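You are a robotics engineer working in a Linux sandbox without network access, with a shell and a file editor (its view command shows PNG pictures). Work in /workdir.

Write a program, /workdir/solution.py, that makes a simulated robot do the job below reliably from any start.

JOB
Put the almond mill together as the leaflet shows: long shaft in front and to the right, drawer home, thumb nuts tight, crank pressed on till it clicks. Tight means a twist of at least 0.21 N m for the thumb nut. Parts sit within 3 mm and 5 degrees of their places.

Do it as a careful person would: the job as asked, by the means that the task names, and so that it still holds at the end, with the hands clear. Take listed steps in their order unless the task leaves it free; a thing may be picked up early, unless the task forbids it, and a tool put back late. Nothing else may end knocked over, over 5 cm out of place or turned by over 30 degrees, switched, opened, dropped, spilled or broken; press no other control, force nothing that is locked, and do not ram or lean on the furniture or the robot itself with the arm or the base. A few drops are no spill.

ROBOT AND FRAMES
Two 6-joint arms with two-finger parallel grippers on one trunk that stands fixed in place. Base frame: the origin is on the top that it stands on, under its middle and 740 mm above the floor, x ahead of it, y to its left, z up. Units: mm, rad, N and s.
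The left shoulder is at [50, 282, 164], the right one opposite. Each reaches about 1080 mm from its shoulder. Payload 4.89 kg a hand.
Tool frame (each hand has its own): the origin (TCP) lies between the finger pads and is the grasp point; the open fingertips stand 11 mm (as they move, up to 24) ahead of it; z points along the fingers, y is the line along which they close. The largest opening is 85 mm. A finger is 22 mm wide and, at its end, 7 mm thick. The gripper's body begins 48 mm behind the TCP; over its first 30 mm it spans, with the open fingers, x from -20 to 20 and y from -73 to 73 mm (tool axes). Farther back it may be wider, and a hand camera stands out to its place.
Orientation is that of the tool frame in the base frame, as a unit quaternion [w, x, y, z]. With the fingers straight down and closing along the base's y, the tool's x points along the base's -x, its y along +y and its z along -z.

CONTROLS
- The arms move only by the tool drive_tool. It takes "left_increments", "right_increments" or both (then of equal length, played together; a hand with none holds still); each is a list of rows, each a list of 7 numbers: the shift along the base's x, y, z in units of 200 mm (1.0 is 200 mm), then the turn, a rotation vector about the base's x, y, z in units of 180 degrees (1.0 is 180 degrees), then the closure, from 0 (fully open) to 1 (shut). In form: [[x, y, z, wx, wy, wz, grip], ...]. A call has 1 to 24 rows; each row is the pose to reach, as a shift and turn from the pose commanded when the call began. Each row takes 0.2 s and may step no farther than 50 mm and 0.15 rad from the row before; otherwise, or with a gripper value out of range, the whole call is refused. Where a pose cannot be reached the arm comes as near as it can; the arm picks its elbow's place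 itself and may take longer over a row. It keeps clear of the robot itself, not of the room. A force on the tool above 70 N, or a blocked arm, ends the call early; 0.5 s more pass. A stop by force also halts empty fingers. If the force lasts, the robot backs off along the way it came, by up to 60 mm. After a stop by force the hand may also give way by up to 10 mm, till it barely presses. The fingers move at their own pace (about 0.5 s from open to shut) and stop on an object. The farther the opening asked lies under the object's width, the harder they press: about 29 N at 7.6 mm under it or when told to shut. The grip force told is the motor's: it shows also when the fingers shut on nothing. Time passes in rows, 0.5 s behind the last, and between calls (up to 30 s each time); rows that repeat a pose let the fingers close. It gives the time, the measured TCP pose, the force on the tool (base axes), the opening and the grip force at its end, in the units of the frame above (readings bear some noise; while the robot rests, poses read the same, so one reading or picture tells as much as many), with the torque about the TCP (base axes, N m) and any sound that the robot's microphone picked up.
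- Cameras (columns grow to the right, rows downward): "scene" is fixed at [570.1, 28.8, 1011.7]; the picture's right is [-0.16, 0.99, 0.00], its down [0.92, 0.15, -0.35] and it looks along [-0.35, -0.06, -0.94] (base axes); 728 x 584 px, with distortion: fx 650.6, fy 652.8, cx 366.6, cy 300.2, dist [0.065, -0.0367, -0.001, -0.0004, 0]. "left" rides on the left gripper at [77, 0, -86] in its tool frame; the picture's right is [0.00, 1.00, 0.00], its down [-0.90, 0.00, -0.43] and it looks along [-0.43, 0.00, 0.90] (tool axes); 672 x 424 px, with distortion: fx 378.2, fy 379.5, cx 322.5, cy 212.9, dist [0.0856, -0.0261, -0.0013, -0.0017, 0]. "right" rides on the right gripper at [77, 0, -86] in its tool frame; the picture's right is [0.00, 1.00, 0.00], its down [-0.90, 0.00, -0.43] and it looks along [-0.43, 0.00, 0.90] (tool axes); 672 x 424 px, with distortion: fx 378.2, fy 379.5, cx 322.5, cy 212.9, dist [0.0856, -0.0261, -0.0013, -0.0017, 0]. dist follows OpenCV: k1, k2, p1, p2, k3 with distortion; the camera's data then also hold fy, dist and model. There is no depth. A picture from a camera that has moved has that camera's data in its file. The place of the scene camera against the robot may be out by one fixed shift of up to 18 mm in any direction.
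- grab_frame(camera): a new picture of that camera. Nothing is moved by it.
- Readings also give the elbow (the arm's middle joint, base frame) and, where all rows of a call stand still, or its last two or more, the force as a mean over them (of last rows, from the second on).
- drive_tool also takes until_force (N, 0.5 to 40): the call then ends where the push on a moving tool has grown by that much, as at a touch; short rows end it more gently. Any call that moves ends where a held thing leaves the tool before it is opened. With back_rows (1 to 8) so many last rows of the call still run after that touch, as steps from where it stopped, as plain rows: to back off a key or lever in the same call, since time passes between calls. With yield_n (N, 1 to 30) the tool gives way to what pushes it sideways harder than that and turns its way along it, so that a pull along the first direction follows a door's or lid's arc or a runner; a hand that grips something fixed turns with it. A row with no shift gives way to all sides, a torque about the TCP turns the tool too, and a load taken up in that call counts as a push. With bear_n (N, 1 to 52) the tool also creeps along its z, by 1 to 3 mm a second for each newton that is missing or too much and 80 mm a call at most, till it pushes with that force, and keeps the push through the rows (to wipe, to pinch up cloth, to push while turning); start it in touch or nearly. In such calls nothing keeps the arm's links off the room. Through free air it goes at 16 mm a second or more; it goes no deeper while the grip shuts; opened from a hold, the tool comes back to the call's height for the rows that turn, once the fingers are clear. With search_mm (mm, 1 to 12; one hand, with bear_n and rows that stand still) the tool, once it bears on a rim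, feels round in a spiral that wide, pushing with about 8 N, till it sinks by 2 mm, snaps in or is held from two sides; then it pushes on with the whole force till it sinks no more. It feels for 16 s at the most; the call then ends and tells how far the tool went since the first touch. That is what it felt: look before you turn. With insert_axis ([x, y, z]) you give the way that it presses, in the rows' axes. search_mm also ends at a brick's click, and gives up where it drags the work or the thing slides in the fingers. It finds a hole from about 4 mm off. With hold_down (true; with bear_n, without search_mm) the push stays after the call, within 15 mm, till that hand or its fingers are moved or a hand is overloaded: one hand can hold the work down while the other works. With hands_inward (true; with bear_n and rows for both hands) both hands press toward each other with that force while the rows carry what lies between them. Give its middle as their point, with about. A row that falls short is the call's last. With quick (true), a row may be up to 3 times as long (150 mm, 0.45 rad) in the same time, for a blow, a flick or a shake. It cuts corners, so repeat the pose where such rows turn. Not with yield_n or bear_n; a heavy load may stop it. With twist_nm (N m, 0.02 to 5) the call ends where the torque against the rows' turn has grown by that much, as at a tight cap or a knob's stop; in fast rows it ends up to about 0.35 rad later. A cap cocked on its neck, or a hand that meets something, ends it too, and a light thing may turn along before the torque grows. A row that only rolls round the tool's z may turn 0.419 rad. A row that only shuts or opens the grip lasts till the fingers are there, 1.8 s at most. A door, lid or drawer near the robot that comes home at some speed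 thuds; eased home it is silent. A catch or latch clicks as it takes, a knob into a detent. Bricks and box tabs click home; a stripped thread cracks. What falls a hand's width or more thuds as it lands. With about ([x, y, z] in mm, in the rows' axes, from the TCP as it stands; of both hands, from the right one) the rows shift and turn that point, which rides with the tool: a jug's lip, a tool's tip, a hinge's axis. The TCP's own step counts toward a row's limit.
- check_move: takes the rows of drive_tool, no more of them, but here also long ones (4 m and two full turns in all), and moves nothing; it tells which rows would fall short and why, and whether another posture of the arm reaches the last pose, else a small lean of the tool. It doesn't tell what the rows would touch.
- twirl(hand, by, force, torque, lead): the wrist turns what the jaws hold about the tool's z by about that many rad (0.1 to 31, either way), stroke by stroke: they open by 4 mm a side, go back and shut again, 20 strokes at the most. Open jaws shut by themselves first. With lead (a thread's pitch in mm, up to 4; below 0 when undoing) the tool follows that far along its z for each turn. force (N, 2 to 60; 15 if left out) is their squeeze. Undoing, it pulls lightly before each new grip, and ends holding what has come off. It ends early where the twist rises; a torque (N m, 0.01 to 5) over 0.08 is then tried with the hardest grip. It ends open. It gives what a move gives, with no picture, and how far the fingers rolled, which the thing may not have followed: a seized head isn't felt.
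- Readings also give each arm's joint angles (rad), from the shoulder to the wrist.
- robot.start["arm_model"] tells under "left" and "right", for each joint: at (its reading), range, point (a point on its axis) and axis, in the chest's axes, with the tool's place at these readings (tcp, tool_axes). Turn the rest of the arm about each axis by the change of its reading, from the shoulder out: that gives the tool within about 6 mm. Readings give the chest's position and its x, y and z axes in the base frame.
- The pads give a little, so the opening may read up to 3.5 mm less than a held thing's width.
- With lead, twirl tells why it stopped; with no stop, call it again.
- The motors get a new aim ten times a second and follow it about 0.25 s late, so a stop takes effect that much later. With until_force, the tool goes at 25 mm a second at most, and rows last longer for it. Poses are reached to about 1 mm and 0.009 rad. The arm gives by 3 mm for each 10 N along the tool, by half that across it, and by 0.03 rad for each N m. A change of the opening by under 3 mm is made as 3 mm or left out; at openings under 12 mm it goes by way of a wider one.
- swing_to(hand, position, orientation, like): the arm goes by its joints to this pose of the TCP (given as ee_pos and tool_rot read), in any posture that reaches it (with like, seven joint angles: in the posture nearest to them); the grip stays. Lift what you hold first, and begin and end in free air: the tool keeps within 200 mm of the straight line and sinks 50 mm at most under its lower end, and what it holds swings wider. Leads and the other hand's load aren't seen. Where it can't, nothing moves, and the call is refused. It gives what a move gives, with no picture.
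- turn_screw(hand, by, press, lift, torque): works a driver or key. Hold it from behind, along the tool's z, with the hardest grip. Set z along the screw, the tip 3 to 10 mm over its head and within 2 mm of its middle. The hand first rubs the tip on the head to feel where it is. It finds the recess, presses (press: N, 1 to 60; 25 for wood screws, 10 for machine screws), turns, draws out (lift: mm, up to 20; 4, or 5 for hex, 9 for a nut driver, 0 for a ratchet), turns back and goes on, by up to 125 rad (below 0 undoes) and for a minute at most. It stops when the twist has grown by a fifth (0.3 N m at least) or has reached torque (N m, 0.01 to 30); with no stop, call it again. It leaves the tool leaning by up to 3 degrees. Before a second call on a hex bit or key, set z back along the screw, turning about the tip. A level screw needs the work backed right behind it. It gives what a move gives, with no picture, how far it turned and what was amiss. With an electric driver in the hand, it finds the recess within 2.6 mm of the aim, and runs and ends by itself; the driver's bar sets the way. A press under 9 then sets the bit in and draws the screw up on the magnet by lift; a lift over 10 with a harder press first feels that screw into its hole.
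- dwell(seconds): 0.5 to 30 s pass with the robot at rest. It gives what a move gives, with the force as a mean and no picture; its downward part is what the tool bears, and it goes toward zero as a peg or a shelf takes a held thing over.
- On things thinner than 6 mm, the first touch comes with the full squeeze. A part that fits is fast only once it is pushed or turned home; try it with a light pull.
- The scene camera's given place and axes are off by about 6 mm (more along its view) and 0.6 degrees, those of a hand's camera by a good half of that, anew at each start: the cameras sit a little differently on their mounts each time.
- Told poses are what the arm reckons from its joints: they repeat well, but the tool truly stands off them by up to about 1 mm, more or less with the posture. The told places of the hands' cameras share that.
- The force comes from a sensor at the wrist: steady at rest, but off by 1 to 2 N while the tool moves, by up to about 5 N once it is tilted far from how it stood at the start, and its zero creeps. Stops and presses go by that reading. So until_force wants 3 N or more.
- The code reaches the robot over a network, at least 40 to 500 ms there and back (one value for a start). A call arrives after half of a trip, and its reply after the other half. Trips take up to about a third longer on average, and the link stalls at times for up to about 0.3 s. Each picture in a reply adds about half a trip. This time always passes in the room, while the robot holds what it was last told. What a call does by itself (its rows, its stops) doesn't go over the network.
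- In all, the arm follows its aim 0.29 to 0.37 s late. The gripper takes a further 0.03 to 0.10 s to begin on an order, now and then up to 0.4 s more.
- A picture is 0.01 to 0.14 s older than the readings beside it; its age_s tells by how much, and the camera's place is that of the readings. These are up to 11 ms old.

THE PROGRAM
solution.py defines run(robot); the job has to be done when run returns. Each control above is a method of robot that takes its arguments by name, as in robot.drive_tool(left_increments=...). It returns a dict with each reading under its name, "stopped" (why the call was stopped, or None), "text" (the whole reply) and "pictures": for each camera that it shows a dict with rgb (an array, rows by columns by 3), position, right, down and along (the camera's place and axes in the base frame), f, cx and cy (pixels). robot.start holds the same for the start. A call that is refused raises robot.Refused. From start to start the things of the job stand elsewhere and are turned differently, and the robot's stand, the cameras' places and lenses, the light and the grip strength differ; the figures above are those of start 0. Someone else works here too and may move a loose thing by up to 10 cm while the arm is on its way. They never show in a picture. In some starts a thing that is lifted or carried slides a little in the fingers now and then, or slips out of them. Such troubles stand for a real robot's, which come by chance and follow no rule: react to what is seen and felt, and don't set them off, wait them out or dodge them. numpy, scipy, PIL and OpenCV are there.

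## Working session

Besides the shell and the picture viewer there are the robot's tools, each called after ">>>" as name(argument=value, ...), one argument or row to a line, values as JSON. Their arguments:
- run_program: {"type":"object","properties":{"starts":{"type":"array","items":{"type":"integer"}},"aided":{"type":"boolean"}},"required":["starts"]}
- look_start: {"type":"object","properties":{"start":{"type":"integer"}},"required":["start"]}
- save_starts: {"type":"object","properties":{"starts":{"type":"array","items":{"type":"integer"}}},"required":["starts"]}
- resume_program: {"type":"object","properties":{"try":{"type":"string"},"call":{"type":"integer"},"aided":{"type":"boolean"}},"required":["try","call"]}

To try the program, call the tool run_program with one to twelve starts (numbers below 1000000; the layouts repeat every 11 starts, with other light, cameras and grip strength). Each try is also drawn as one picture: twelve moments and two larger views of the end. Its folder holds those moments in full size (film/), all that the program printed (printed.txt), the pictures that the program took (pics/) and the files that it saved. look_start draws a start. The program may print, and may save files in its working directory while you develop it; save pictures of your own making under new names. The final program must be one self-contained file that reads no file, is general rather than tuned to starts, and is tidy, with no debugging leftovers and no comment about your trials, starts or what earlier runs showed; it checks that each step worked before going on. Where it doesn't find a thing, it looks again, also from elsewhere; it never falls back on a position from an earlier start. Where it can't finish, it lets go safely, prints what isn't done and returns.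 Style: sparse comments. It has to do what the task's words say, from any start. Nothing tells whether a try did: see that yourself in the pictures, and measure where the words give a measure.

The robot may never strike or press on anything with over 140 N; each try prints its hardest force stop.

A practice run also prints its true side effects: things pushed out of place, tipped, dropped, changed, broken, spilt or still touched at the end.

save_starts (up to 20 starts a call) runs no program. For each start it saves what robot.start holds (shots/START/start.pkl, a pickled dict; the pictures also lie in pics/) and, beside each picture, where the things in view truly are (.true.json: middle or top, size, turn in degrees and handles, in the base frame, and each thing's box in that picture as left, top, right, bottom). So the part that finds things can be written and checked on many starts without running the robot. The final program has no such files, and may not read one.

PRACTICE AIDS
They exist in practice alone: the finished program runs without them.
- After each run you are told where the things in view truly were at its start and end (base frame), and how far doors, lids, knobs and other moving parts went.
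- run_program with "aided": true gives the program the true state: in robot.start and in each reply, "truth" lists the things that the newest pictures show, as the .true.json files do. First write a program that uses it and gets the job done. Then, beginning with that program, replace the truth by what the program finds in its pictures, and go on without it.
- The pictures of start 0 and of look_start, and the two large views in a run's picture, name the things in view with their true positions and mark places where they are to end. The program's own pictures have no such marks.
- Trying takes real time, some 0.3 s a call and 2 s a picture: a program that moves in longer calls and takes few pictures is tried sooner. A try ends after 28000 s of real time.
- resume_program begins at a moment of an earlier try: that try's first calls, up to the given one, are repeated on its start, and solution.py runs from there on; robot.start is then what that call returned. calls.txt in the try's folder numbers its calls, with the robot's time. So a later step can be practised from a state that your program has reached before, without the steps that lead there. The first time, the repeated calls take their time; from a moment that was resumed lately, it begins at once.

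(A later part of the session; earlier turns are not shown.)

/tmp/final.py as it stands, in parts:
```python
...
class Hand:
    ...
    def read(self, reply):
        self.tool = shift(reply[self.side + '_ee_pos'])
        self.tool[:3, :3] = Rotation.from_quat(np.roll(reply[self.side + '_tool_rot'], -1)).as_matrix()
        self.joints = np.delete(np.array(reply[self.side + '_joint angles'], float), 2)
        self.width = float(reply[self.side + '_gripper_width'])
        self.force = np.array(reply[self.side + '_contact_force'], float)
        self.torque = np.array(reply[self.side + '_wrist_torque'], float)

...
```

```bash
cd /workdir && sed -n 1000,1480p /tmp/final.py
```

```text
    def view(self, hand=None):
        """A new picture from a hand's camera, or from the scene camera."""
        camera = hand.side if hand else 'scene'
        blockers = POST + [part for h in self.hands for part in h.body(h is hand)]
        return View(self.robot.grab_frame(camera=camera)['pictures'][camera], blockers, hand.mount if hand else np.eye(4))

    def lose(self, hand):
        """Takes the part that has left a hand to lie straight below, clear of the fingers; returns its name."""
        name, hand.part = hand.part, None
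        shape, fingers = KINDS[name].shape, apply(hand.tool, carried(hand.width))
        while (above(apply(self.poses[name], shape.middle[None]), self.things(name))[0] > 22
               or shape.distance(apply(inv(self.poses[name]), fingers)).min() < 3):
            self.poses[name] = shift(-5 * Z) @ self.poses[name]
        return name

    def drive(self, hand, poses, **options):
        """Takes the tool through these poses; returns why it was stopped, or None."""
        for first in range(0, len(poses), ROWS):
            try:
                self.reply = self.note(self.robot.drive_tool(**hand.rows(poses[first:first + ROWS]), **options))
            except self.robot.Refused as refusal:
                raise Failed(f'a move was refused: {refusal}') from refusal
            if hand.part and (hand.width < 0.5 * hand.span or 'left the tool' in str(self.reply['stopped'])):
                raise Failed(f'the {self.lose(hand)} slipped out of the hand')
            if self.reply['stopped']:
                return self.reply['stopped']
            if 'out of reach' in self.reply['text']:
                return GUARDED
        return None

    def line(self, hand, goal, step=20.0, **options):
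        far, angle = gap(hand.tool, goal)
        count = int(max(far / step, angle / ROW_RAD * ROW_MM / max(step, 20))) + 1
        return self.drive(hand, [blend(hand.tool, goal, (k + 1) / count) for k in range(count)], **options)

    def grip(self, hand, width):
        hand.closure = float(np.clip(1 - width / OPEN, 0, 1))
        self.drive(hand, [hand.tool])

    def route(self, hand, goal):
        """Joint angles through which the arm gets to the goal's with room to spare: two trees grow till they meet."""
        space, points = self.space(hand), carried(hand.width, hand.part, hand.hold)
        ends = np.array([hand.joints, goal])
        at_ends, end_tools = space.clearances(ends, points), links(hand.side, ends)[1]
        if space.clearances(goal, carried(hand.width)).min() < -1:
            raise NoWay(f'the {hand.side} hand has no room there')

        def free(joints, margin):
            away = norm(links(hand.side, joints)[1][:, None, :3, 3] - end_tools[:, :3, 3], axis=2)
            near_ends = (at_ends[:, None] - 1 + 0.05 * np.maximum(away - 25, 0)).min(2)
            need = np.minimum(near_ends, np.clip(near_ends.min(0), 1, np.array(margin)[:, None]))
            return np.all(space.clearances(joints, points) >= need, axis=0)

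        def targets(count):
            yield goal
            for height, tool in product(range(30, 240, 30), end_tools):
                yield reach(hand.side, shift(height * Z) @ tool)
            rng = np.random.default_rng(count)
            for scatter in np.linspace(60, 300, count):
                tool = tool_at(hand.side, ends[0] + np.clip(rng.uniform(-0.3, 1.3), 0, 1) * (goal - ends[0]))
                offset = scatter * rng.uniform(0.2, 1) * (0.6 * rng.normal(size=3) + 0.5 * Z)
                yield reach(hand.side, shift(offset) @ tool @ turn(rng.normal(size=3) * scatter / 1000))

        def grow(paths, target, margin):
            path = min(paths, key=lambda p: norm((p[-1] - target) * LEVERS))
            way = between(path[-1], target, 12)
            blocked = np.flatnonzero(~free(way, margin))
            if not len(blocked):
                paths.append(path + [target])
                return paths[-1]
            if blocked[0] > 3:
                paths.append(path + [way[blocked[0] - 3]])
            return None

        def shortened(path, margin):
            corners = [path[0]]
            while len(path) > 1:
                k = next(k for k in range(len(path) - 1, 0, -1) if k == 1 or free(between(path[0], path[k], 12), margin).all())
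                path = path[k:]
                corners.append(path[0])
            return corners

        for *margin, count in ((MARGIN, MARGIN, 50), (10, 7, 60), (5.5, 2.5, 200)):
            trees = [[[end]] for end in ends]
            for target in targets(count):
                there, back = (grow(tree, target, margin) for tree in trees) if target is not None else (None, None)
                if there and back:
                    return shortened(there + back[-2::-1], margin)
        raise NoWay(f'the {hand.side} arm has no free way')

    def step_clear(self, hand):
        """Takes the roomiest short step that the arm's own guard allows."""
        space, points = self.space(hand), carried(hand.width, hand.part, hand.hold)
        ways = unit(np.array([way for way in product((-1, 0, 1), repeat=3) if any(way)]))
        steps = [[shift(far * way) @ hand.tool for far in (8, 16, 32)] for way in ways]
        for room, step in sorted(((space.room(step, points), step) for step in steps), key=lambda s: -s[0]):
            if room > 0 and 'fall short' not in self.robot.check_move(**hand.rows(step))['text']:
                self.drive(hand, step)
                return

    def way_to(self, hand, goal):
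        """Evenly paced tool poses along a route."""
        joints = reach(hand.side, goal)
        if joints is None:
            raise NoWay(f'the {hand.side} arm cannot reach that far')
        corners, poses = self.route(hand, joints), []
        for a, b in zip(corners, corners[1:]):
            tools = links(hand.side, between(a, b, 3))[1]
            effort = np.cumsum([0] + [np.max(np.divide(gap(A, B), (ROW_MM, ROW_RAD))) for A, B in zip(tools, tools[1:])])
            paces = np.r_[0.4, np.ones(int(effort[-1])), 0.4]
            poses += [tools[k] for k in np.searchsorted(effort, np.cumsum(paces) / paces.sum() * effort[-1] - 1e-9)]
        first, last = hand.tool[:3, 3] - tool_at(hand.side, corners[0])[:3, 3], goal[:3, 3] - poses[-1][:3, 3]
        return [shift(offset) @ pose for offset, pose in zip(np.linspace(first, last, len(poses)), poses)]

    def travel(self, hand, goal):
        for _ in range(3):
            stopped = self.drive(hand, self.way_to(hand, goal))
            if stopped != GUARDED:
                break
            self.step_clear(hand)
        if stopped or gap(hand.tool, goal)[0] > 8:
            raise Failed(f'the {hand.side} arm was held up: {stopped}')


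# ---------------------------------------------------------------- grasps and seats

NUT_Z, THREAD, NUT_WIDTH, DRAWER_GAP = 128.9, 6.4, 27.6, 19.5
BACK_OFF, LIFT, SPREAD, AMPLE, SCANT, SNUG = 60.0, 20.0, 14.0, 5.0, 1.0, 2.4
PICK_LEAN, LAY_LEAN, SEAT_LEAN = np.radians((76, 50, 91))
PARKS = ((330, 310, 330), (430, 400, 400), (350, 490, 440), (380, 180, 600))


def backed(tool):
    return [tool @ shift(-d * Z) for d in np.linspace(0, BACK_OFF, 4)]


def lean(tool):
    return np.arccos(np.clip(-tool[2, 2], -1, 1))


def tipping(pose):
    return PI - lean(pose)


class Grasp:
    """A pinch about a point of a part, tilted about the closing line from above; the tips go depth past the point."""

    def __init__(self, point, closing, tilt, width, depth, cost=0.0):
        z = apply(turn(tilt * closing), unit(np.cross(closing, np.cross(closing, Z if abs(closing[2]) < 0.99 else X))))
        self.tool = frame(point + (depth - fingertip(width)) * z, np.cross(closing, z), closing, z)
        self.width, self.cost, self.seats = width, cost, []


class Step:
    """How a part goes in. In the mill's frame: its home, the seats at which it is let go, and its hover
    offset from them. There each finger opens by play, and can hope for no more room than ample.
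    Spare grasps only serve to move it on the table. It may spin about its axis, if it has one."""

    def __init__(self, home, seats, hover, grasps, play, ample=AMPLE, spare=(), base='mill', axis=None, skew=0.07, near=6.0):
        self.home, self.seats, self.hover, self.grasps, self.near = home, seats, hover, grasps, near
        self.play, self.ample, self.spare, self.base, self.axis, self.skew = play, ample, list(spare), base, axis, skew
        for grasp in grasps:
            grasp.seats = sorted((s for s in seats if lean(s @ grasp.tool) < SEAT_LEAN), key=lambda s: lean(s @ grasp.tool))

    def takes(self, pose, slack=0.0):
        """Whether a pose in the mill's frame is home, give or take some slack."""
        if self.axis is None:
            angle = min(gap(pose, seat)[1] for seat in self.seats)
        else:
            angle = min(norm((pose - seat)[:3, :3] @ self.axis) for seat in self.seats)
        off = (pose - self.home)[:3, 3]
        return norm(off) < SNUG + slack and off[2] < 0.75 * SNUG + slack and angle < self.skew


def tilts(most=180, step=10):
    return np.radians(np.arange(-most, min(most + 1, 180), step))


def both(axis):
    return axis, -axis


def drawer_step():
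    ends = [Grasp(np.array([x, y, 41.4]), c, t, 3.4, 14, abs(x) / 20) for x in (0, -15, 15) for y in (50.1, -50.1)
            for c in both(Y) for t in tilts(15, 5)]
    walls = [Grasp(point + 41.4 * Z, c, t, 3.4, 14) for point in (-39 * X, 39 * X, 50.1 * Y)
             for c in both(unit(point)) for t in tilts(45, 15)]
    sides = [Grasp(np.array([x, y, 20.7]), c, t, 41.4, 10, 1) for x, y in (*product((-35, 35), (-20, 20)), (0, 46))
             for c in both(Z) for t in tilts(step=15)]
    knob = [Grasp(np.array([0, -66, 24]), c, t, 16.6, 4, 3) for c in both(X) + both(Z) for t in tilts(step=15)]
    return Step(shift((0, 0.4, FLOOR)), [shift((0, -DRAWER_GAP, FLOOR))], 130 * Z, ends, 4.5, 2.5, walls + sides + knob)


def roller_step(y, ends):
    home = shift((0, y, SHAFT_Z))
    round_about = [Grasp(0 * X, apply(turn(a * X), Y), t, 44, 4, 1) for a in tilts(step=20) for t in tilts(step=20)]
    return Step(home, [home @ yaw @ turn(t * X) for yaw in yaws(ends) for t in tilts(step=20)], 48 * Z,
                [Grasp(0 * X, c, t, 49.8, -9) for c in both(X) for t in tilts()], 3, 2.2, round_about, axis=X)


def hopper_step():
    home = shift(WALL_TOP * Z)
    walls = [Grasp(s * 43.5 * Y + 49 * Z, c, t, 3, 4) for s in (-1, 1) for c in both(Y) for t in tilts(30, 15)]
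    ends = [Grasp(np.array([0, y, 49]), c, t, 56.2, 4, 1) for y in (-32, 32) for c in both(X) for t in tilts(step=15)]
    plate = [Grasp(np.array([x, 0, 1.5]), c, t, 60.2, 8, 2) for x in (-60, 0, 60) for c in both(Y) for t in tilts(step=15)]
    return Step(home, [home @ yaw for yaw in yaws(2)], 34 * Z,
                [Grasp(49 * Z, c, t, 56.2, 8) for c in both(X) for t in tilts(60)], 7, spare=walls + ends + plate)


def nut_grasp(closing, tilt=0.0, depth=3):
    return Grasp((12.5 if abs(tilt) < 2 else 8.5) * Z, closing, tilt, NUT_WIDTH, depth, (7 - depth) / 2)


def nut_step(x):
    home = shift((x, 0, NUT_Z))
    rim = [nut_grasp(yaw[:3, 0], t, depth) for yaw in yaws(24) for t in tilts(step=15) for depth in (7, 3)]
    faces = [Grasp(NUT_HEIGHT / 2 * Z, c, t, NUT_HEIGHT, 3, 5) for c in both(Z) for t in tilts()]
    return Step(home, [shift(THREAD * Z) @ home @ yaw for yaw in yaws(12)], 25 * Z, rim, 5, spare=faces, axis=Z, skew=0.2, near=3)


def crank_step():
    """Held by the faces of its arm, so that the push does not rest on friction."""
    home = shift((90.3, -SLOT_Y, SHAFT_Z))
    arm = [Grasp(np.array([18.1, y, 0]), c, t, 5, 4.5 * np.cos(t) ** 2, (y - 23) / 2)
           for y in (23, 26, 30) for c in both(X) for t in tilts()]
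    ends = [Grasp(np.array([x, y, 0]), c, t, width, 3, 1)
            for x, y, width in ((1, 0, 18), (42, 60.3, 16.6)) for c in both(Y) + both(Z) for t in tilts()]
    return Step(home, [home @ turn(t * X) for t in tilts(step=15)], 28 * X, arm, 4, 4, ends, 'long roller', X)


def lid_step():
    home = shift((WALL_TOP + HOPPER_HEIGHT - 6) * Z)
    knob = [Grasp(27 * Z, yaw[:3, 0], t, 18.4, 6) for yaw in yaws(24) for t in tilts(90, 15)]
    board = [Grasp(np.array([0, y, 9]), c, t, 60.4, 3) for y in (-33, 33) for c in both(X) for t in tilts()]
    return Step(home, [home @ yaw for yaw in yaws(2)], 22 * Z, knob, 7, spare=board, base='hopper', near=3)


STEPS = {'drawer': drawer_step(), 'long roller': roller_step(-SLOT_Y, 1), 'short roller': roller_step(SLOT_Y, 2),
         'hopper': hopper_step(), 'first nut': nut_step(-STUD_X), 'second nut': nut_step(STUD_X),
         'crank': crank_step(), 'lid': lid_step()}


class Crew:
    """A working hand, with the other one parked."""

    def __init__(self, hand, idle, park, things):
        self.hand, self.idle, self.park, self.cost = hand, idle, idle.parked(park), 1.5 * (park != PARKS[0])
        self.space = Space(hand.side, things, reach(idle.side, self.park))

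    def strain(self, pose):
        return self.cost + norm(pose[:2, 3] - shoulder(self.hand.side)[:2]) / 200


def all_crews(hands, things):
    return [Crew(hand, idle, park, things) for park in PARKS for hand, idle in (hands, hands[::-1])]


class Move:
    """A part's way from where it lies to a seat in the mill's frame, or else to a spot on the table."""

    def __init__(self, cost=np.inf, room=0.0, crew=None, grasp=None, seat=None, spot=None):
        self.cost, self.room, self.crew, self.grasp, self.seat, self.spot = cost, room, crew, grasp, seat, spot


class Planner:
    """Chooses the hand, the grasp and the way for one part."""

    def __init__(self, name, poses, hands, tried):
        self.name, self.kind, self.step, self.mill = name, KINDS[name], STEPS[name], poses['mill']
        self.things = [(KINDS[other].shape, pose) for other, pose in poses.items() if other != name]
        self.crews, self.tried, self.known, self.hard = all_crews(hands, self.things), tried, {}, set()

    def once(self, question, pose, *details):
        """The answer to a question about a pose, worked out only once."""
        key = question, (pose.round(2) + 0.0).tobytes(), details
            self.known[key] = question(pose, *details)

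    def room_for_fingers(self, pose, grasp):
        points = apply(pose @ grasp.tool, carried(grasp.width + SPREAD))
        return nearness(points, self.things + POST + [(self.kind.shape, pose)], np.minimum(points[:, 2] - ROOM[0, 2], AMPLE)).min()

    def room_to_pick(self, pose, crew, grasp):
        tool, room = pose @ grasp.tool, self.once(self.room_for_fingers, pose, grasp)
        if room > SCANT:
            room = crew.space.room(backed(tool), carried(grasp.width + SPREAD), [(self.kind.shape, pose)])
        if room > SCANT:
            rises = (crew.space.room([tool, shift(height * Z) @ tool], carried(grasp.width)) for height in (LIFT, LIFT / 2))
            full = next(rises)
            room = min(room, full if full > 1.5 * SCANT else min(next(rises), 1.5 * SCANT))
        return min(room, AMPLE)

    def room_to_seat(self, tool, crew, width):
        points, placed = carried(width + 2 * self.step.play), self.mill @ tool
        room = crew.space.room([placed], points)
        if room > SCANT:
            way = [self.mill @ shift(share * self.step.hover) @ tool for share in np.linspace(0, 1, 6)]
            room = crew.space.room(way + backed(placed), points)
        return room

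    def seating(self, crew, grasp, limit):
        """The best seat for a grasp among those that cost less than a limit, and its cost."""
        best = None
        for seat in grasp.seats:
            cost = 2 * lean(seat @ grasp.tool)
            room = self.once(self.room_to_seat, seat @ grasp.tool, crew, grasp.width) if cost < limit else 0
            cost += 3 * max(self.step.ample - room, 0)
            if room > SCANT and cost < limit:
                best, limit = seat, cost
        return best, limit

    def ranked(self, pose, crews, grasps):
        """Pairs of crew and grasp, the cheapest first; those like one that was tried here cost more, after two they are out."""
        tried = [(hand, tool) for hand, at, tool in self.tried if gap(at, pose)[0] < 10]
        pairs = []
        for grasp, crew in product((grasp for grasp in grasps if lean(pose @ grasp.tool) < PICK_LEAN), crews):
            tool = pose @ grasp.tool
            tries = sum(hand is crew.hand and gap(tool, other)[1] < 0.6 for hand, other in tried)
            if tries < 2:
                pairs.append((grasp.cost + 2 * lean(tool) + crew.strain(pose) + 6 * tries, crew, grasp))
        return sorted(pairs, key=lambda p: p[0])

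    def direct(self, pose, crew_count=None):
        best = Move()
        for cost, crew, grasp in self.ranked(pose, self.crews[:crew_count], [g for g in self.step.grasps if g.seats]):
            if cost > best.cost - 1:
                break
            room = self.room_to_pick(pose, crew, grasp)
            cost += 2 * (AMPLE - room)
            seat, extra = self.seating(crew, grasp, best.cost - cost) if room > SCANT else (None, 0)
            if seat is not None:
                best = Move(cost + extra, room, crew, grasp, seat)
        return best

    def places(self, pose, hand):
        """Open parts of the table between the robot and the farthest part, those near a hand and a pose first."""
        farthest = max(at[0, 3] for shape, at in self.things if shape.radius < 200)
        grid = np.array(list(product(np.arange(20, farthest + 1, 15), np.arange(-330, 331, 15), [10])))
        room = nearness(grid, self.things + POST, np.min([norm((grid - shoulder(s))[:, :2], axis=1) for s in INWARD], axis=0) - 140)
        far = norm(grid - pose[:3, 3], axis=1) + norm(grid - shoulder(hand.side), axis=1)
        chosen = []
        for k in np.argsort(far / 8 - np.minimum(room, 90)):
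            if room[k] > 30 and all(norm(grid[k] - c) > 45 for c in chosen):
                chosen.append(grid[k] * (1, 1, 0))
        return chosen[:12]

    def is_free(self, spot):
        return nearness(apply(spot, self.kind.points), self.things + POST, 12).min() > 10

    def spots(self, rest, tool, places):
        """Free poses on the table for a part held at some tool pose, tipped from a rest as far as the hand needs it."""
        way = turn(unit(np.cross((rest @ tool)[:3, 2], -Z)) * max(lean(rest @ tool) - LAY_LEAN, 0)) @ rest
        way = shift(-np.r_[apply(way, self.kind.shape.middle)[:2], self.kind.shape.lowest(way)]) @ way
        spots = (shift(place) @ yaw @ way for place in places for yaw in yaws(8))
        return (spot for spot in spots if self.once(self.is_free, spot))

    def landing(self, pose, crew, grasp, room, choosy):
        """Another spot for a part; if choosy, one from which it goes in or where it lies much more upright."""
        for rest in (np.eye(4), pose)[:1 + (tipping(pose) > 0.3)]:
            tipped = lean(rest @ grasp.tool) > LAY_LEAN + 0.01
            for spot in self.spots(rest, grasp.tool, self.once(self.places, pose, crew.hand)):
                if tipped and tipping(spot) > tipping(pose) - 1.5:
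                    break
                key = spot.round(1).tobytes()
                if (key in self.hard if choosy else gap(spot, pose)[0] < 60) or self.room_to_pick(spot, crew, grasp) < room:
                    continue
                if tipped or not choosy or self.direct(spot, 2).room > AMPLE / 2:
                    return spot
                self.hard.add(key)
        return None

    def detour(self, pose, least, choosy):
        """A move with more than the least room, to a better spot on the table."""
        best = Move()
        for cost, crew, grasp in self.ranked(pose, self.crews, self.step.grasps + self.step.spare):
            if cost > best.cost - 1:
                break
            room = self.room_to_pick(pose, crew, grasp)
            cost += 2 * (AMPLE - room)
            if room > least and cost < best.cost:
                spot = self.landing(pose, crew, grasp, min(room, AMPLE / 2), choosy)
                best = best if spot is None else Move(cost, room, crew, grasp, spot=spot)
        return best

    def plan(self, pose):
        """The best move; it has no crew if no hand has room to take the part."""
        direct = self.direct(pose)
        move = self.detour(pose, direct.room + SCANT, True) if direct.room < 2 else direct
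        return move if move.crew else direct if direct.crew else self.detour(pose, SCANT, False)

    def ways_out(self, pose):
        """Shifts by which a part can slide without meeting anything or falling, those into the open first."""
        points, middle = apply(shift(3 * Z) @ pose, self.kind.points), apply(pose, self.kind.shape.middle)
        foot, things, found = np.r_[middle[:2], self.kind.shape.lowest(pose) - 1.5], self.things + POST, []
        for way in (yaw[:3, 0] for yaw in yaws(16)):
            for offset in np.arange(5, 51, 5)[:, None] * way:
                there, falls = middle + offset, foot[2] > 12 and above((foot + offset + 8 * way)[None], self.things)[0] > 2
                if falls or there[0] < min(middle[0], 0) or nearness(points + offset, things, 5).min() < -1.5:
                    break
                found.append((nearness(np.array([there, there + 30 * Z]), things + COLLARS, 60).sum(), offset))
        return [offset for _, offset in sorted(found, key=lambda f: -f[0])]

    def drags(self, pose):
        """Pairs of tool poses between which the shut fingers, just behind a part's top, would slide it into the open."""
        skin, fingers = apply(pose, self.kind.shape.skin(3)), Gripper.at(0).fingers.corners
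        crest = skin[skin[:, 2] > skin[:, 2].max() - 1]
        tops = np.r_[[crest.mean(0)], crest]
        top = tops[np.argmin(norm(tops - tops[0], axis=1) + 10 * self.kind.shape.distance(apply(inv(pose), tops)))]
        for offset, tilt, bearing, roll in product(self.ways_out(pose)[:1], np.radians((15, 35, 55)), yaws(8), yaws(4)):
            way = bearing @ turn(tilt * Y) @ roll @ DOWN
            corners = apply(way, fingers)
            start = shift(top + 5 * Z - 4 * unit(offset) - corners[corners[:, 2] < corners[:, 2].min() + 0.5].mean(0)) @ way
            yield [start, shift(offset) @ start]


# ---------------------------------------------------------------- looking for things

SURVEYS = ((((330, 190, 410), (170, 60, 0)), ((300, 200, 410), (240, 220, 0))),
           (((360, 130, 450), (100, 0, 0)), ((230, 230, 450), (300, 0, 0))))
SWEEP = list(product((60, 230, 400), (-300, -110, 110, 300), [20]))
ENDS = {'drawer': brass_knob, 'long roller': long_shaft}
SURE, PLAIN = 0.4, 0.72


class Scout(Cell):
    """Finds the things with the hands' cameras."""

    def park(self, hand, pose=None):
        pose = hand.parked(PARKS[0]) if pose is None else pose
        if gap(hand.tool, pose)[0] > 20:
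            try:
                self.travel(hand, pose)
            except NoWay:
                self.travel(self.other(hand), self.other(hand).parked(PARKS[1]))
                self.travel(hand, pose)

    def vantages(self, hand, target, distance, leans, slant):
        """Tool poses in free air from which the hand's camera sees the target, the nearest first."""
        space, found = self.space(hand), []
        screens = POST + self.other(hand).body()
        mill = [(KINDS['mill'].shape, self.poses['mill'])]
        screens += mill if nearness(target[None], mill, 20)[0] > 15 else []
        for tilt, bearing in product(np.radians(leans), yaws(12)):
            eye = target + distance * apply(bearing @ turn(tilt * Y), Z)
            for roll in yaws(8):
                tool = aim(eye, target, apply(bearing @ roll, X)) @ inv(CAMERA)
                joints = reach(hand.side, tool) if lean(tool) < slant else None
                if joints is None or space.clearances(joints, carried(hand.width)).min() < MARGIN + 4:
                    continue
                if not any(shape.hides(apply(inv(pose), eye), apply(inv(pose), target[None]), -12)[0]
                           for shape, pose in screens + [(arm_shape(hand.side, joints), np.eye(4))]):
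                    found.append((norm((joints - hand.joints) * LEVERS), tool))
        return [tool for _, tool in sorted(found, key=lambda f: f[0])]

    def tour(self, hand, target, count, distance=270, leans=(10, 30, 50), slant=PI / 3):
        """Pictures of a target from unlike sides."""
        self.park(self.other(hand))
        tools, visited = self.vantages(hand, target, distance, leans, slant), []
        for _ in range(min(len(tools), count + 3)):
            tools.sort(key=lambda tool: -min([gap(tool, v)[1] for v in visited] + [1.6]))
            try:
                self.travel(hand, tools.pop(0))
            except Failed:
                continue
            visited.append(hand.tool)
            yield self.view(hand)
            if len(visited) == count:
                return

    def nearest_first(self, point):
        return sorted(self.hands, key=lambda hand: norm(point - shoulder(hand.side)))

    def sights(self, target, count, distance=270):
        """Pictures of a target, so many from one hand and then from the other."""
        for hand in self.nearest_first(target):
            yield from self.tour(hand, target, count, distance)

    def find_mill(self):
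        shots = []
```

```bash
cd /workdir && sed -n 1480,1940p /tmp/final.py
```

```text
        shots = []
        for survey in SURVEYS:
            for eye, target in survey:
                for hand in self.hands:
                    self.travel(hand, aim(hand.mirrored(eye), hand.mirrored(target), -X) @ inv(CAMERA))
                shots += [(hand, self.view(hand)) for hand in self.hands]
            mill, support = search_mill([view for _, view in shots])
            if support > 0.25:
                self.poses['mill'] = mill
                return shots
        raise Failed('the mill was not found')

    def survey(self):
        shots = self.find_mill()
        views, mill = [view for _, view in shots], self.poses['mill']
        leaflet = search_leaflet(mill, views + [self.view()])
        if leaflet is None:
            self.unseen = [(Shape([box('unseen', (-330, 330), (150, 400), (0, 270))]), mill)]
        else:
            self.poses['leaflet'], self.unseen = leaflet, []
        for hand in self.hands:
            own = [view for h, view in shots if h is hand]
            own += self.tour(hand, apply(mill, 70 * Z), 3, 250, (15, 25), 0.3)
            hand.mount, self.poses['mill'] = calibrate(own, hand.tool, self.poses['mill'])
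            for view in own:
                view.camera = view.told @ hand.mount
        names = ('drawer', 'short roller', 'long roller', 'hopper', 'lid', 'roller rest', 'crank', 'first nut', 'second nut')
        for name in names:
            kind = KINDS[name.replace('long', 'short')]
            pose, support = search(kind.shape, kind.rests[0], views, self.things(), AREA)
            if support > SURE:
                self.poses[name] = pose
        for name in names:
            if name in STEPS and name not in self.poses:
                self.find(name)
        self.tell_ends('long roller', 'short roller')
        self.tell_ends('drawer')

    def spot(self, name, target, guesses, distance):
        """Takes pictures of a place and searches them for a part, however it lies; it may have fallen into its seat."""
        kind, views = KINDS[name.replace('long', 'short')], list(islice(self.sights(target, 3, distance), 3))
        area = [(c - 0.6 * distance, c + 0.6 * distance) for c in target[:2]]
        seat = self.poses['mill'] @ STEPS[name].seats[0]
        guesses = guesses + [seat] * bool(norm(seat[:3, 3] - target) < 0.6 * distance)
        pose, support = search_fallen(kind, views, self.things(name), area, guesses) if len(views) > 1 else (None, 0)
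        return pose, support

    def find(self, name):
        """Looks for a part where it was last, then all over the table; in doubt, again from nearer."""
        shape, last = KINDS[name].shape, [self.poses[name]] if name in self.poses else []
        targets = [np.array(place, float) for place in SWEEP] + [apply(self.poses['mill'], 140 * Z)]
        for pose in last:
            middle = apply(pose, shape.middle)
            targets = [middle] + sorted(targets, key=lambda target: norm((target - middle)[:2]))
        for target in targets:
            pose, support = self.spot(name, target, last, 270)
            if support > SURE / 2 and (support < PLAIN or norm(pose[:3, 3] - target) > 80):
                pose, support = self.spot(name, apply(pose, shape.middle), [pose], min(160 + 2 * shape.radius, 270))
            if support > SURE + 0.05:
                self.poses[name] = pose
                return
        raise Lost(f'the {name} was not found')

    def tell_ends(self, *names):
        """Makes sure which of these like parts is the first one named, and which way round it lies."""
        shape, others = KINDS[names[0].replace('long', 'short')].shape, self.things(*names)
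        parts, views, support = [self.poses[name] for name in names], [], np.zeros(2)
        for view in self.sights(np.mean([part[:3, 3] for part in parts], 0), 3):
            views.append(view)
            parts = [fit(shape, part, views, others, (3, 3, 1, 1e-4, 1e-4, 0.03), slack=SLACK)[0] for part in parts]
            ends = [part @ yaw for part in parts for yaw in yaws(2)]
            support = np.array([ENDS[names[0]](end, views, others + [(shape, part) for part in parts]) for end in ends])
            if support.max() > max(SURE, 1.8 * np.sort(support)[-2]):
                break
        if support.max() < max(0.25, 1.2 * np.sort(support)[-2]):
            raise Failed(f'the ends of the {names[0]} could not be told apart')
        del parts[support.argmax() // 2]
        self.poses.update(zip(names, [ends[support.argmax()]] + parts))

    def find_again(self, name):
        self.find(name)
        if name in ENDS:
            self.tell_ends(name)


# ---------------------------------------------------------------- the job

TRIES, TIGHT, SWING, STROKES, NUT_OPENING = 12, 0.25, 0.95, 50, 35.0


class Job(Scout):

    def open_at(self, hand, tool, width):
        """Goes to a pose with the narrower of the two openings, and then sets the new one."""
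        if width < hand.width - 3:
            self.grip(hand, width)
        self.travel(hand, tool)
        if width > hand.width + 2:
            self.grip(hand, width)

    def release(self, hand, play):
        hand.part = None
        self.grip(hand, min(hand.width + 2 * play, OPEN))
        self.line(hand, hand.tool @ shift(-BACK_OFF * Z), 10)

    def touch(self, hand, tool, step, force):
        """Goes to a pose unless something is felt first; returns how far short the tool stopped."""
        way = unit(tool[:3, 3] - hand.tool[:3, 3])
        self.line(hand, tool, step, until_force=force)
        return (tool - hand.tool)[:3, 3] @ way

    def glance(self, hand, name, spread, spans):
        """A loose part's pose in a new picture, and its support; None if it is gone, unchanged if it is hidden."""
        shape, view, things = KINDS[name].shape, self.view(hand), self.things(name)
        pose, support = fit(shape, self.poses[name], [view], things, spread, spans)
        if not view.shows(shape, self.poses[name], things):
            return self.poses[name], SURE
        return pose if support > SURE else None, support

    def pick(self, name, move):
        """Takes hold of a part; gives False if it does not lie quite where the move was planned for."""
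        hand, grasp, planned = move.crew.hand, move.grasp, self.poses[name]
        self.tried.append((hand, planned, planned @ grasp.tool))
        self.park(move.crew.idle, move.crew.park)
        self.open_at(hand, backed(planned @ grasp.tool)[-1], grasp.width + SPREAD)
        pose, _ = self.glance(hand, name, (10, 10, 1, 1e-4, 1e-4, 0.2), (9, 5, 3, 2))
        if pose is None:
            raise Failed(f'the {name} is not where it was')
        self.poses[name], tool = pose, pose @ grasp.tool
        if gap(tool, planned @ grasp.tool)[0] > 6 or gap(pose, planned)[1] > 0.1:
            self.tried.pop()
            return False
        self.line(hand, backed(tool)[-1])
        self.retreat = hand, hand.tool
        if self.touch(hand, tool, 4, 8) > 2 or gap(hand.tool, tool)[0] > 3:
            raise Failed(f'the hand did not get round the {name}')
        self.grip(hand, 0)
        held, hand.support = self.glance(hand, name, (4, 4, 0.4, 1e-4, 1e-4, 0.1), (14, 9, 5, 3, 2, 2))
        if abs(hand.width - grasp.width) > min(4, grasp.width / 2) or held is None or gap(held, pose)[0] > 5:
            if hand.width > 1:
                self.grip(hand, hand.width + SPREAD)
            raise Failed(f'the fingers missed the {name}')
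        hand.part, hand.hold, hand.span = name, inv(hand.tool) @ held, hand.width
        self.origin, self.retreat = held, None
        self.lift(hand)
        return True

    def lift(self, hand):
        """Raises the held part off the table; if it has no room above, it is drawn aside at half the height."""
        space, points = self.space(hand), carried(hand.width, hand.part, hand.hold)
        low, offsets = shift(LIFT / 2 * Z) @ hand.tool, [LIFT / 2 * Z] + [1.5 * LIFT * yaw[:3, 0] for yaw in yaws(12)]
        ways = [[shift(offset / 2) @ low, shift(offset) @ low] for offset in offsets]
        way = ways[0] if space.room(ways[0], points) > 0 else max(ways, key=lambda way: space.room(way, points))
        self.drive(hand, [blend(hand.tool, low, 0.5), low] + way)

    def check_hold(self, hand, view):
        """Follows the held part if it has slid or swung in the fingers."""
        name, pinch = hand.part, hand.tool @ shift((fingertip(hand.width) - 6) * Z)
        pose, support = follow(KINDS[name].shape, self.poses[name], pinch, view, self.things(name), hand.support)
        moved = gap(pose, self.poses[name])
        if support > 0.3 and np.any(np.greater(moved, (0.5, 0.008))):
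            self.poses[name], hand.hold = pose, inv(hand.tool) @ pose
        if support < max(0.3, 0.68 * hand.support) or moved[1] > 0.4:
            raise Failed(f'the {name} does not sit right in the fingers')
        hand.support = support

    def set_down(self, hand, spot):
        name, tool = hand.part, spot @ inv(hand.hold)
        self.travel(hand, shift(2 * LIFT * Z) @ tool)
        self.touch(hand, shift(-4 * Z) @ tool, 2, 5)
        self.release(hand, SPREAD / 2)
        self.poses[name] = spot

    def put_back(self, hand):
        """Sets the held part down where it came from, or else on any free spot."""
        planner, tool = Planner(hand.part, self.poses, self.hands, []), inv(hand.hold)
        places, space = planner.places(self.origin, hand), self.space(hand)
        empty, loaded = carried(hand.width + SPREAD), carried(hand.width, hand.part, hand.hold)
        was = [self.origin] if self.origin[2, 3] < 35 else []
        for spot in chain(was, *(planner.spots(rest, tool, places) for rest in was + [np.eye(4)])):
            over = [shift(height * Z) @ spot @ tool for height in (LIFT, 2 * LIFT)]
            if lean(spot @ tool) < PICK_LEAN and space.room(backed(spot @ tool), empty) > 0 and space.room(over, loaded) > 0:
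                try:
                    return self.set_down(hand, spot)
                except NoWay:
                    continue
        raise NoWay(f'there is no place for the {hand.part}')

    def frame_of(self, name, views):
        """The mill's frame as it follows from the thing that a part sits on, seen in these pictures."""
        base, mill = STEPS[name].base, self.poses['mill']
        seen, support = fit(KINDS['mill'].shape, mill, views, self.things('mill'), (2, 2, 1, 0.003, 0.003, 0.006), (6, 3, 2, 2))
        seen = seen if support > 0.3 else mill
        if base != 'mill':
            home = seen @ STEPS[base].home
            pose, support = fit(KINDS[base].shape, home, views, self.things(base), (1, 1, 0.5, 1e-4, 0.003, 0.008), (4, 3, 2, 2), seen)
            seen = pose @ inv(STEPS[base].home) if support > 0.3 else seen
        return seen

    def line_up(self, hand, seat):
        """Hovers the held part over its seat, judged with both in one picture; returns the mill's frame."""
        for _ in range(4):
            view = self.view(hand)
            self.check_hold(hand, view)
            mill = self.frame_of(hand.part, [view])
            tool = mill @ shift(STEPS[hand.part].hover) @ seat @ inv(hand.hold)
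            settled = gap(hand.tool @ hand.hold, tool @ hand.hold)[0] < 0.8
            if self.space(hand).room([tool, mill @ seat @ inv(hand.hold)], carried(hand.width)) < -1.5:
                raise Failed(f'the {hand.part} has slid too far in the fingers')
            self.line(hand, tool, 10)
            if settled:
                break
        return mill

    def feed(self, hand, goal, way):
        """Brings the held part to its goal by touch; returns how far short it stays."""
        tool = goal @ inv(hand.hold)
        far = gap(hand.tool, tool)[0]
        if self.touch(hand, shift(-4 * way) @ tool, max(2, far / 35), 6) < 1.5:
            self.touch(hand, shift(3 * way) @ tool, 1, 5)
        return (tool - hand.tool)[:3, 3] @ way

    def feel_round(self, hand, goal, way, force):
        """Lets a part that is caught on a rim find its way in; returns how far short it stays."""
        self.drive(hand, [hand.tool] * 2, bear_n=force, search_mm=3, insert_axis=way.tolist())
        return (goal - hand.tool @ hand.hold)[:3, 3] @ way

    def press(self, hand, way):
        """Pushes in small steps, then eases off; tells whether the part clicked home."""
        start, slack = hand.tool, hand.force
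        for pushed in np.arange(1.5, 18, 1.5):
            self.drive(hand, [shift(1.5 * way) @ hand.tool])
            push, gone = (slack - hand.force) @ way, (hand.tool - start)[:3, 3] @ way
            clicked = any(word in str(self.reply.get('heard')) for word in ('snap', 'click'))
            if clicked or push > 35 or gone > 7:
                break
        self.drive(hand, [shift((gone - pushed) * way) @ hand.tool])
        return clicked

    def seat(self, hand, seat):
        name, step = hand.part, STEPS[hand.part]
        self.travel(hand, self.poses['mill'] @ shift(step.hover) @ seat @ inv(hand.hold))
        for _ in range(3):
            mill = self.line_up(hand, seat)
            goal, way = mill @ seat, -mill[:3, :3] @ unit(step.hover)
            self.retreat = hand, hand.tool
            short = self.feed(hand, goal, way)
            if short > 3:
                short = self.feel_round(hand, goal, way, 10)
            there = -5 < short < step.near and gap(hand.tool @ hand.hold, goal)[0] < 6.5
            if there and (name != 'crank' or self.press(hand, way)):
                self.retreat = None
                self.release(hand, step.play)
                self.poses[name] = self.poses['mill'] @ seat
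                return
            self.back_out()
        raise Failed(f'the {name} does not go in')

    def back_out(self):
        if self.retreat:
            (hand, tool), self.retreat = self.retreat, None
            self.line(hand, tool, 5)

    def choose(self, runs, width, *but):
        """Of several runs of tool poses, the one that leaves a hand the most room."""
        crews = all_crews(self.hands, self.things(*but))
        rated = [(2 * min(crew.space.room(backed(run[0]) + run, carried(width)), AMPLE), crew, run) for crew in crews for run in runs]
        room, crew, run = max(rated, key=lambda r: r[0] - r[1].strain(r[2][0]) - np.dot(gap(r[1].hand.tool, r[2][0]), (0.005, 0.33)),
                              default=(-1, None, None))
        if room < 0:
            raise NoWay('no hand has room')
        self.park(crew.idle, crew.park)
        self.open_at(crew.hand, backed(run[0])[-1], width)
        self.retreat = crew.hand, crew.hand.tool
        return crew.hand, run

    def push_drawer(self):
        """Pushes the drawer home with shut fingers, by its back wall or by its knob."""
        drawer, home = self.poses['drawer'], self.poses['mill'] @ STEPS['drawer'].home
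        runs = [[at @ Grasp(np.array([0, y, z]), c, 0, 0, 12).tool for at, y in ((drawer, touch - 9), (home, touch))]
                for touch, z in ((35.6, 41.4), (-84.8, 28)) for c in both(Y)]
        hand, (start, end) = self.choose(runs, 0, 'drawer')
        if self.touch(hand, start, 4, 6) > 2:
            raise Failed('the fingers did not get to the drawer')
        self.touch(hand, shift(6 * home[:3, 1]) @ end, 1.5, 5)
        self.line(hand, shift(-5 * home[:3, 1]) @ hand.tool)
        self.line(hand, shift(BACK_OFF * Z) @ hand.tool, 10)
        self.retreat, self.poses['drawer'] = None, home
        return hand

    def drag(self, name, runs):
        """Slides a part that no hand can take into the open, under the shut fingertips."""
        hand, (start, end) = self.choose(runs, 0, name)
        offset = (end - start)[:3, 3]
        if self.touch(hand, start, 4, 6) > 2:
            raise Failed(f'the fingers did not get to the {name}')
        self.touch(hand, shift(-10 * Z) @ start, 1, 4)
        self.drive(hand, [shift(share * offset - 1.2 * Z) @ hand.tool for share in np.linspace(0, 1, 14)])
        self.poses[name], self.retreat = shift(offset) @ self.poses[name], None
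        self.line(hand, shift(5 * Z) @ hand.tool)
        self.line(hand, backed(hand.tool)[-1], 10)
        self.find_again(name)
        return hand

    def rolls(self, hand, angle):
        return [hand.tool @ turn(a * Z) for a in np.linspace(0, angle, int(abs(angle) / 0.4) + 2)[1:]]

    def regrip(self, hand, start):
        """Rolls back and takes a new grip on the nut, giving way to the side force of the last one.

        Returns the torque with open fingers, since the grip alone already twists the nut.
        """
        pushed = hand.force
        self.grip(hand, NUT_OPENING)
        back = self.rolls(hand, rotvec(inv(hand.tool) @ start)[2])
        self.drive(hand, back + [shift(np.clip(0.1 * (pushed - hand.force), -1, 1) * (1, 1, 0)) @ back[-1]])
        slack = hand.torque
        self.grip(hand, 0)
        if abs(hand.width - NUT_WIDTH) > 4:
            self.grip(hand, NUT_OPENING)
            raise Failed('the fingers missed the nut')
        return slack

    def pull_tight(self, hand, slack):
        """Turns on in small steps, each read at rest; tells whether the twist got high enough."""
        most = 0
        for _ in range(12):
            self.drive(hand, self.rolls(hand, 0.05))
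            most = max(most, (slack - hand.torque) @ hand.tool[:3, 2])
            if most > 1.25 * TIGHT:
                break
        return most > TIGHT

    def tighten(self, name):
        """Runs a nut down in strokes that keep the fingers clear of the hopper, then pulls it tight."""
        home = self.poses['mill'] @ STEPS[name].home
        sweeps = [[home @ nut_grasp(c).tool @ turn(a * Z) for a in (0, -SWING, SWING)] for c in both(Y)]
        hand, (tool, *_) = self.choose(sweeps, NUT_OPENING, name)
        tool = self.frame_of(name, [self.view(hand)]) @ inv(self.poses['mill']) @ tool
        self.line(hand, backed(tool)[-1])
        if self.touch(hand, tool, 4, 8) > 2:
            raise Failed(f'the hand did not get round the {name}')
        stiff = False
        for _ in range(STROKES):
            slack = self.regrip(hand, tool @ turn(-SWING * Z))
            if stiff and self.pull_tight(hand, slack):
                self.grip(hand, NUT_OPENING)
                self.back_out()
                self.poses[name] = home
                return hand
            stiff = not stiff and (self.drive(hand, self.rolls(hand, 2 * SWING), twist_nm=TIGHT / 2) is not None
                                   or (slack - hand.torque) @ tool[:3, 2] > TIGHT / 2)
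        self.grip(hand, NUT_OPENING)
        raise Failed(f'the {name} does not get tight')

    def fasten(self, name):
        """What a part needs after it is let go; returns the hand that did it, if any."""
        if name == 'drawer':
            return self.push_drawer()
        return self.tighten(name) if 'nut' in name else None

    def measure(self, name, views):
        """Where a part that has been put in sits in the mill's frame, and the support for that."""
        mill, axis = self.poses['mill'], STEPS[name].axis
        swings = np.arange(0, 2 * PI, PI / 12) if name == 'crank' else [0]
        spread = np.r_[3, 3, 3, 0.08 - 0.0799 * (axis if axis is not None and name != 'crank' else np.zeros(3))]
        fits = [fit(KINDS[name].shape, self.poses[name] @ turn(a * X), views, self.things(name), spread, (12, 9, 5, 3, 2, 2), mill)
                for a in swings]
        pose, support = max(fits, key=lambda f: f[1])
        return inv(mill) @ pose, support

    def sits_right(self, name, hand):
        """Checks a part from three sides or more, each camera placed by what the part sits on."""
        views = []
        for view in chain([self.view(hand)], self.sights(apply(self.poses[name], KINDS[name].shape.middle), 2)):
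            view.camera = self.poses['mill'] @ inv(self.frame_of(name, [view])) @ view.camera
            views.append(view)
            if len(views) > 2:
                pose, support = self.measure(name, views)
                if support > SURE and STEPS[name].takes(pose):
                    return True
                if support > SURE and len(views) > 3:
                    self.poses[name] = self.poses['mill'] @ pose
                    return False
        raise Failed(f'the {name} is not in its place')

    def is_in(self, name):
        step = STEPS[name]
        return step.takes(inv(self.poses['mill']) @ self.poses[name], gap(step.seats[0], step.home)[0])

    def bring(self, name):
        """One move of a part toward its seat; returns the hand that made it."""
        planner = Planner(name, self.poses, self.hands, self.tried)
        move = planner.plan(self.poses[name])
        if not move.crew:
            self.tried.clear()
            return self.drag(name, list(planner.drags(self.poses[name])))
        hand = move.crew.hand
        if self.pick(name, move):
            if move.seat is None:
                self.set_down(hand, move.spot)
                self.find_again(name)
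            else:
                self.seat(hand, move.seat)
        return hand

    def let_go(self):
        """Draws back from whatever was begun, and sets a held part down."""
        self.back_out()
        for hand in self.hands:
            if hand.part:
                self.put_back(hand)

    def install(self, name):
        hand, unsure = self.hands[0], False
        for _ in range(TRIES):
            try:
                if unsure:
                    self.let_go()
                    self.find_again(name)
                    unsure = False
                if not self.is_in(name):
                    hand = self.bring(name)
                if self.is_in(name):
                    hand = self.fasten(name) or hand
                    if self.sits_right(name, hand):
                        self.done.append(name)
                        return
            except Lost:
                raise
            except Failed as trouble:
                print(f'Trying again: {trouble}.')
                unsure = True
        raise Failed(f'the {name} could not be put in')

    def leave(self):
        """Lets go of whatever is held and takes both hands clear."""
        for act, *details in [(self.let_go,)] + [(self.park, hand) for hand in self.hands]:
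            try:
                act(*details)
            except Exception as trouble:
                print(f'While leaving: {trouble}.')


def run(robot):
    job = Job(robot)
    try:
        job.survey()
        for name in STEPS:
            job.install(name)
    except Exception as trouble:
        print(f'Stopped: {trouble}.')
    job.leave()
    missing = [name for name in STEPS if name not in job.done]
    print(f'Not done: {", ".join(missing)}.' if missing else 'The almond mill is together.')
```

```bash
cd /workdir && cat dev/driver_resume.py; cat dev/harness.py; ls -d */ | head -50; ls runs 2>/dev/null | tail -15
```

```text
import sys; sys.path.insert(0,'/workdir/dev')
from harness import *
CASES={23:('047_start23','survey','drawer'),28:('047_start28','hopper','first nut'),30:('047_start30','hopper','first nut')}
FORCE=False
def run(robot):
    r,tag,name=CASES[start_no()]
    job=load(robot,r,tag); quiet(job)
    prog.print=lambda *a:(print(*a),prog.log('PRINT',*a))
    for h in job.hands: h.closure=1.0 if h.width<1 else 1-h.width/85
    job.poses[name]=pickle.load(open(f'/tmp/{r}.pkl','rb'))[0]
    if name!='drawer': job.tighten=lambda name: (_ for _ in ()).throw(SystemExit)
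    try:
        if FORCE: job.drag(name,list(Planner(name,job.poses,job.hands,[]).drags(job.poses[name])))
        job.install(name)
    except SystemExit: pass
    finally: finish(job); print('\n'.join(l[:150] for l in LOG if '  mill' not in l and '  held' not in l))
import sys,pickle,os; sys.path.insert(0,'/workdir/dev')
import numpy as np
np.set_printoptions(precision=2,suppress=True,linewidth=170,legacy='1.25')
import prog
from prog import *
class Spy:
    """counts calls, keeps pictures"""
    def __init__(s,robot,n=0): s.r=robot; s.n=n; s.start=robot.start; s.Refused=robot.Refused; s.last=robot.start; s.shots=[]; s.keys=set(robot.start)|{'stopped','text','pictures','fingers rolled','strokes'}
    def __getattr__(s,k):
        f=getattr(s.r,k)
        def g(**a):
            s.n+=1; r=f(**a)
            if k=='grab_frame': s.shots.append((a['camera'],r['pictures'][a['camera']],{k:v for k,v in s.last.items() if k!='pictures'},s.n))
            elif 'left_ee_pos' in r: s.last=r
            if r.get('stopped') and 'as much as was asked' not in r['stopped']: prog.log(f'  [{s.n}] {k} stopped:',r['stopped'])
            extra={x:r[x] for x in r if x not in s.keys and 'mean' not in x and 'allow' not in x and 'stopped in row' not in x}
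            if extra and k!='grab_frame': prog.log(f'  [{s.n}] extra',extra)
            return r
        return g
LOG=[]
def quiet(job):
    def log(*w):
        if not w: return
        t=f'{job.robot.n:4d} '+' '.join(str(x) for x in w); LOG.append(t); open('log.txt','a').write(t+'\n')
    prog.log=log
def save(job,tag):
    pickle.dump(dict(n=job.robot.n,extra={k:v for k,v in job.__dict__.items() if k in('poses','unseen','done','bench','origin','seated')},hands=[h.__dict__ for h in job.hands]),open(f'state_{tag}.pkl','wb')); prog.log('== state',tag,'call',job.robot.n,'t',job.robot.last.get('time_s'))
def load(robot,run,tag):
    import glob
    d=pickle.load(open(glob.glob(f'/workdir/runs/{run}*/state_{tag}.pkl')[0],'rb'))
    job=Job(Spy(robot,d['n'])); job.__dict__.update(d['extra'])
    for h,x in zip(job.hands,d['hands']): h.__dict__.update(x)
    job.note(robot.start); return job
def finish(job): pickle.dump(job.robot.shots,open('log.pkl','wb'))

def steps(job,names):
    quiet(job)
    try:
        for name in names:
            job.install(name); save(job,name.replace(' ','_'))
    finally: finish(job)
def start_no():
    return int(os.getcwd().split('start')[-1].split('_')[0])

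def full(robot,drop=(),late=False,run=None):
    import traceback
    spy=Spy(robot); box=[]
    init=Job.__init__; inst=Job.install; surv=Job.survey
    def i(self,r): init(self,r); box.append(self); quiet(self)
    def ins(self,name): inst(self,name); save(self,name.replace(' ','_'))
    def sv(self): surv(self); save(self,'survey')
    Job.__init__,Job.install,Job.survey=i,ins,sv
    def pr(*a): print(*a); prog.log('PRINT',*a)
    prog.print=pr
    rng=np.random.default_rng(start_no()); todo=list(drop); drv=Job.drive
    def drive(self,hand,poses,**o):
        if hand.part in todo and sys._getframe(1).f_code.co_name=='travel' and sys._getframe(2).f_code.co_name=='seat':
            todo.remove(hand.part); k=max(2,int(len(poses)*(rng.uniform(.75,1) if late else rng.uniform(.1,1))))
            prog.log('INJECT',hand.part,k,len(poses)); name=hand.part
            drv(self,hand,poses[:k-1]); hand.part=None; hand.closure=max(0,1-(hand.width+25)/85); drv(self,hand,[poses[k-1]]*3)
            hand.part=name; hand.closure=1.0; return drv(self,hand,[hand.tool])
        return drv(self,hand,poses,**o)
    Job.drive=drive
    try: (run or prog.run)(spy)
    finally: finish(box[0])
dev/
pics/
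runs/
shots/
src/
start0/
055_start85
055_start86
055_start87
055_start88
056_start89
056_start90
056_start91
056_start92
056_start93
056_start94
056_start95
056_start96
056_start97
056_start98
056_start99
```

```bash
cd /workdir && grep -v '  mill\|  held' runs/056_start98/log.txt | tail -30 | cut -c1-200; sed -n 148,160p runs/056_start98/calls.txt | cut -c1-160; ls runs/056_start98
```

```text
 215 spot hopper [  60. -110.   20.] 3 (array([ -81.8 , -189.97,   27.9 ]), 0, -0.0) 0.17
 223 spot hopper [400. 110.  20.] 3 None 0
 231 spot hopper [ 400. -110.   20.] 3 None 0
 239 spot hopper [230. 300.  20.] 3 None 0
 247 spot hopper [ 230. -300.   20.] 3 None 0
 255 spot hopper [ 60. 300.  20.] 3 (array([-80.55, 240.42,  27.9 ]), 0, -0.0) 0.17
 261 spot hopper [400. 300.  20.] 3 (array([531.39, 355.35, 127.24]), 105, 74.6) 0.35
 268 spot hopper [531.39 355.35 127.24] 3 (array([674.71, 368.65,  27.9 ]), 0, -0.0) 0.22
 275 spot hopper [  60. -300.   20.] 3 (array([ -81.77, -186.98,   27.9 ]), 0, -0.0) 0.21
 282 spot hopper [ -81.77 -186.98   27.9 ] 3 (array([ -83.23, -117.83,   27.9 ]), 0, -0.0) 0.17
 289 spot hopper [ 400. -300.   20.] 3 (array([ 490.83, -127.55,   27.9 ]), 0, -0.0) 0.15
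 289 Traceback (most recent call last):
  File "/workdir/dev/prog.py", line 1952, in run
    job.install(name)
    ~~~~~~~~~~~^^^^^^
  File "/workdir/dev/harness.py", line 50, in ins
    def ins(self,name): inst(self,name); save(self,name.replace(' ','_'))
                        ~~~~^^^^^^^^^^^
  File "/workdir/dev/prog.py", line 1922, in install
    self.find_again(name)
    ~~~~~~~~~~~~~~~^^^^^^
  File "/workdir/dev/prog.py", line 1567, in find_again
    self.find(name)
    ~~~~~~~~~^^^^^^
  File "/workdir/dev/prog.py", line 1547, in find
    raise Lost(f'the {name} was not found')
prog.Lost: the hopper was not found

 289 PRINT Stopped: the hopper was not found.
 290 PRINT Not done: hopper, first nut, second nut, crank, lid.
148 397.6 s grab_frame
149 399.8 s drive_tool
150 400.0 s grab_frame
151 401.4 s drive_tool
152 405.4 s drive_tool
153 412.0 s drive_tool
154 414.0 s drive_tool
155 414.2 s grab_frame
156 416.5 s drive_tool
157 421.5 s drive_tool
158 421.7 s grab_frame
159 425.9 s drive_tool
160 426.1 s grab_frame
calls.txt
film
film.png
log.pkl
log.txt
pics
printed.txt
solution.py
state_drawer.pkl
state_long_roller.pkl
state_short_roller.pkl
state_survey.pkl
```

```bash
cd /workdir && cp /tmp/final.py solution.py && python3 -c "import ast;ast.parse(open('solution.py').read())" && grep -n "open(\|pickle\|import " solution.py
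```

```text
6:from itertools import chain, combinations, islice, product
8:import cv2
9:import numpy as np
10:from scipy.ndimage import gaussian_filter, maximum_filter
11:from scipy.spatial import ConvexHull, cKDTree
12:from scipy.spatial.transform import Rotation
```

>>> run_program(
  starts=[98],
)

```text
start 98: the program ran to its end; ended at 993 s after 454 calls; force stops 0; side effects: none; picture: runs/057_start98/film.png
truly, at the start (base frame, mm): flour drawer middle [63.0, 124.0, 21.0], turned -67.0 degrees; short shaft roller middle [309.0, -141.0, 30.0], turned -5.0 degrees; long shaft roller middle [223.0, -154.0, 30.0], turned 9.0 degrees; mill hopper middle [300.0, 169.0, 28.0], turned 141.0 degrees; hopper lid middle [114.0, 271.0, 17.0], turned -148.0 degrees; thumb nut middle [52.0, -61.0, 9.0], turned -99.0 degrees; thumb nut middle [118.0, -121.0, 9.0], turned -77.0 degrees; mill crank middle [74.0, -263.0, 9.0], turned -29.0 degrees; leaflet middle [527.0, 53.0, 133.0], turned -89.0 degrees; roller rest middle [267.0, -136.0, 7.0], turned -96.0 degrees
truly, at the end (base frame, mm): flour drawer middle [205.0, 10.0, 29.0], turned -90.0 degrees; short shaft roller middle [237.0, 10.0, 98.0], turned -1.0 degrees; long shaft roller middle [192.0, -12.0, 98.0], turned -180.0 degrees; mill hopper middle [215.0, 9.0, 153.0], turned -90.0 degrees; hopper lid middle [214.0, 10.0, 191.0], turned -90.0 degrees; thumb nut middle [215.0, 78.0, 137.0], turned -7.0 degrees; thumb nut middle [215.0, -58.0, 137.0], turned -163.0 degrees; mill crank middle [192.0, -109.0, 68.0], turned 2.0 degrees; roller rest middle [267.0, -136.0, 7.0], turned -96.0 degrees; gun barrel middle [280.0, -580.0, 45.0], turned -90.0 degrees; round nozzle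 middle [175.0, -524.0, 22.0], turned -90.0 degrees; leaflet middle [527.0, 53.0, 133.0], turned -89.0 degrees; nozzle block middle [175.0, -560.0, 11.0], turned -90.0 degrees; star nozzle middle [175.0, -596.0, 22.0], turned -90.0 degrees
Trying again: the first nut slipped out of the hand.
The almond mill is together.
```

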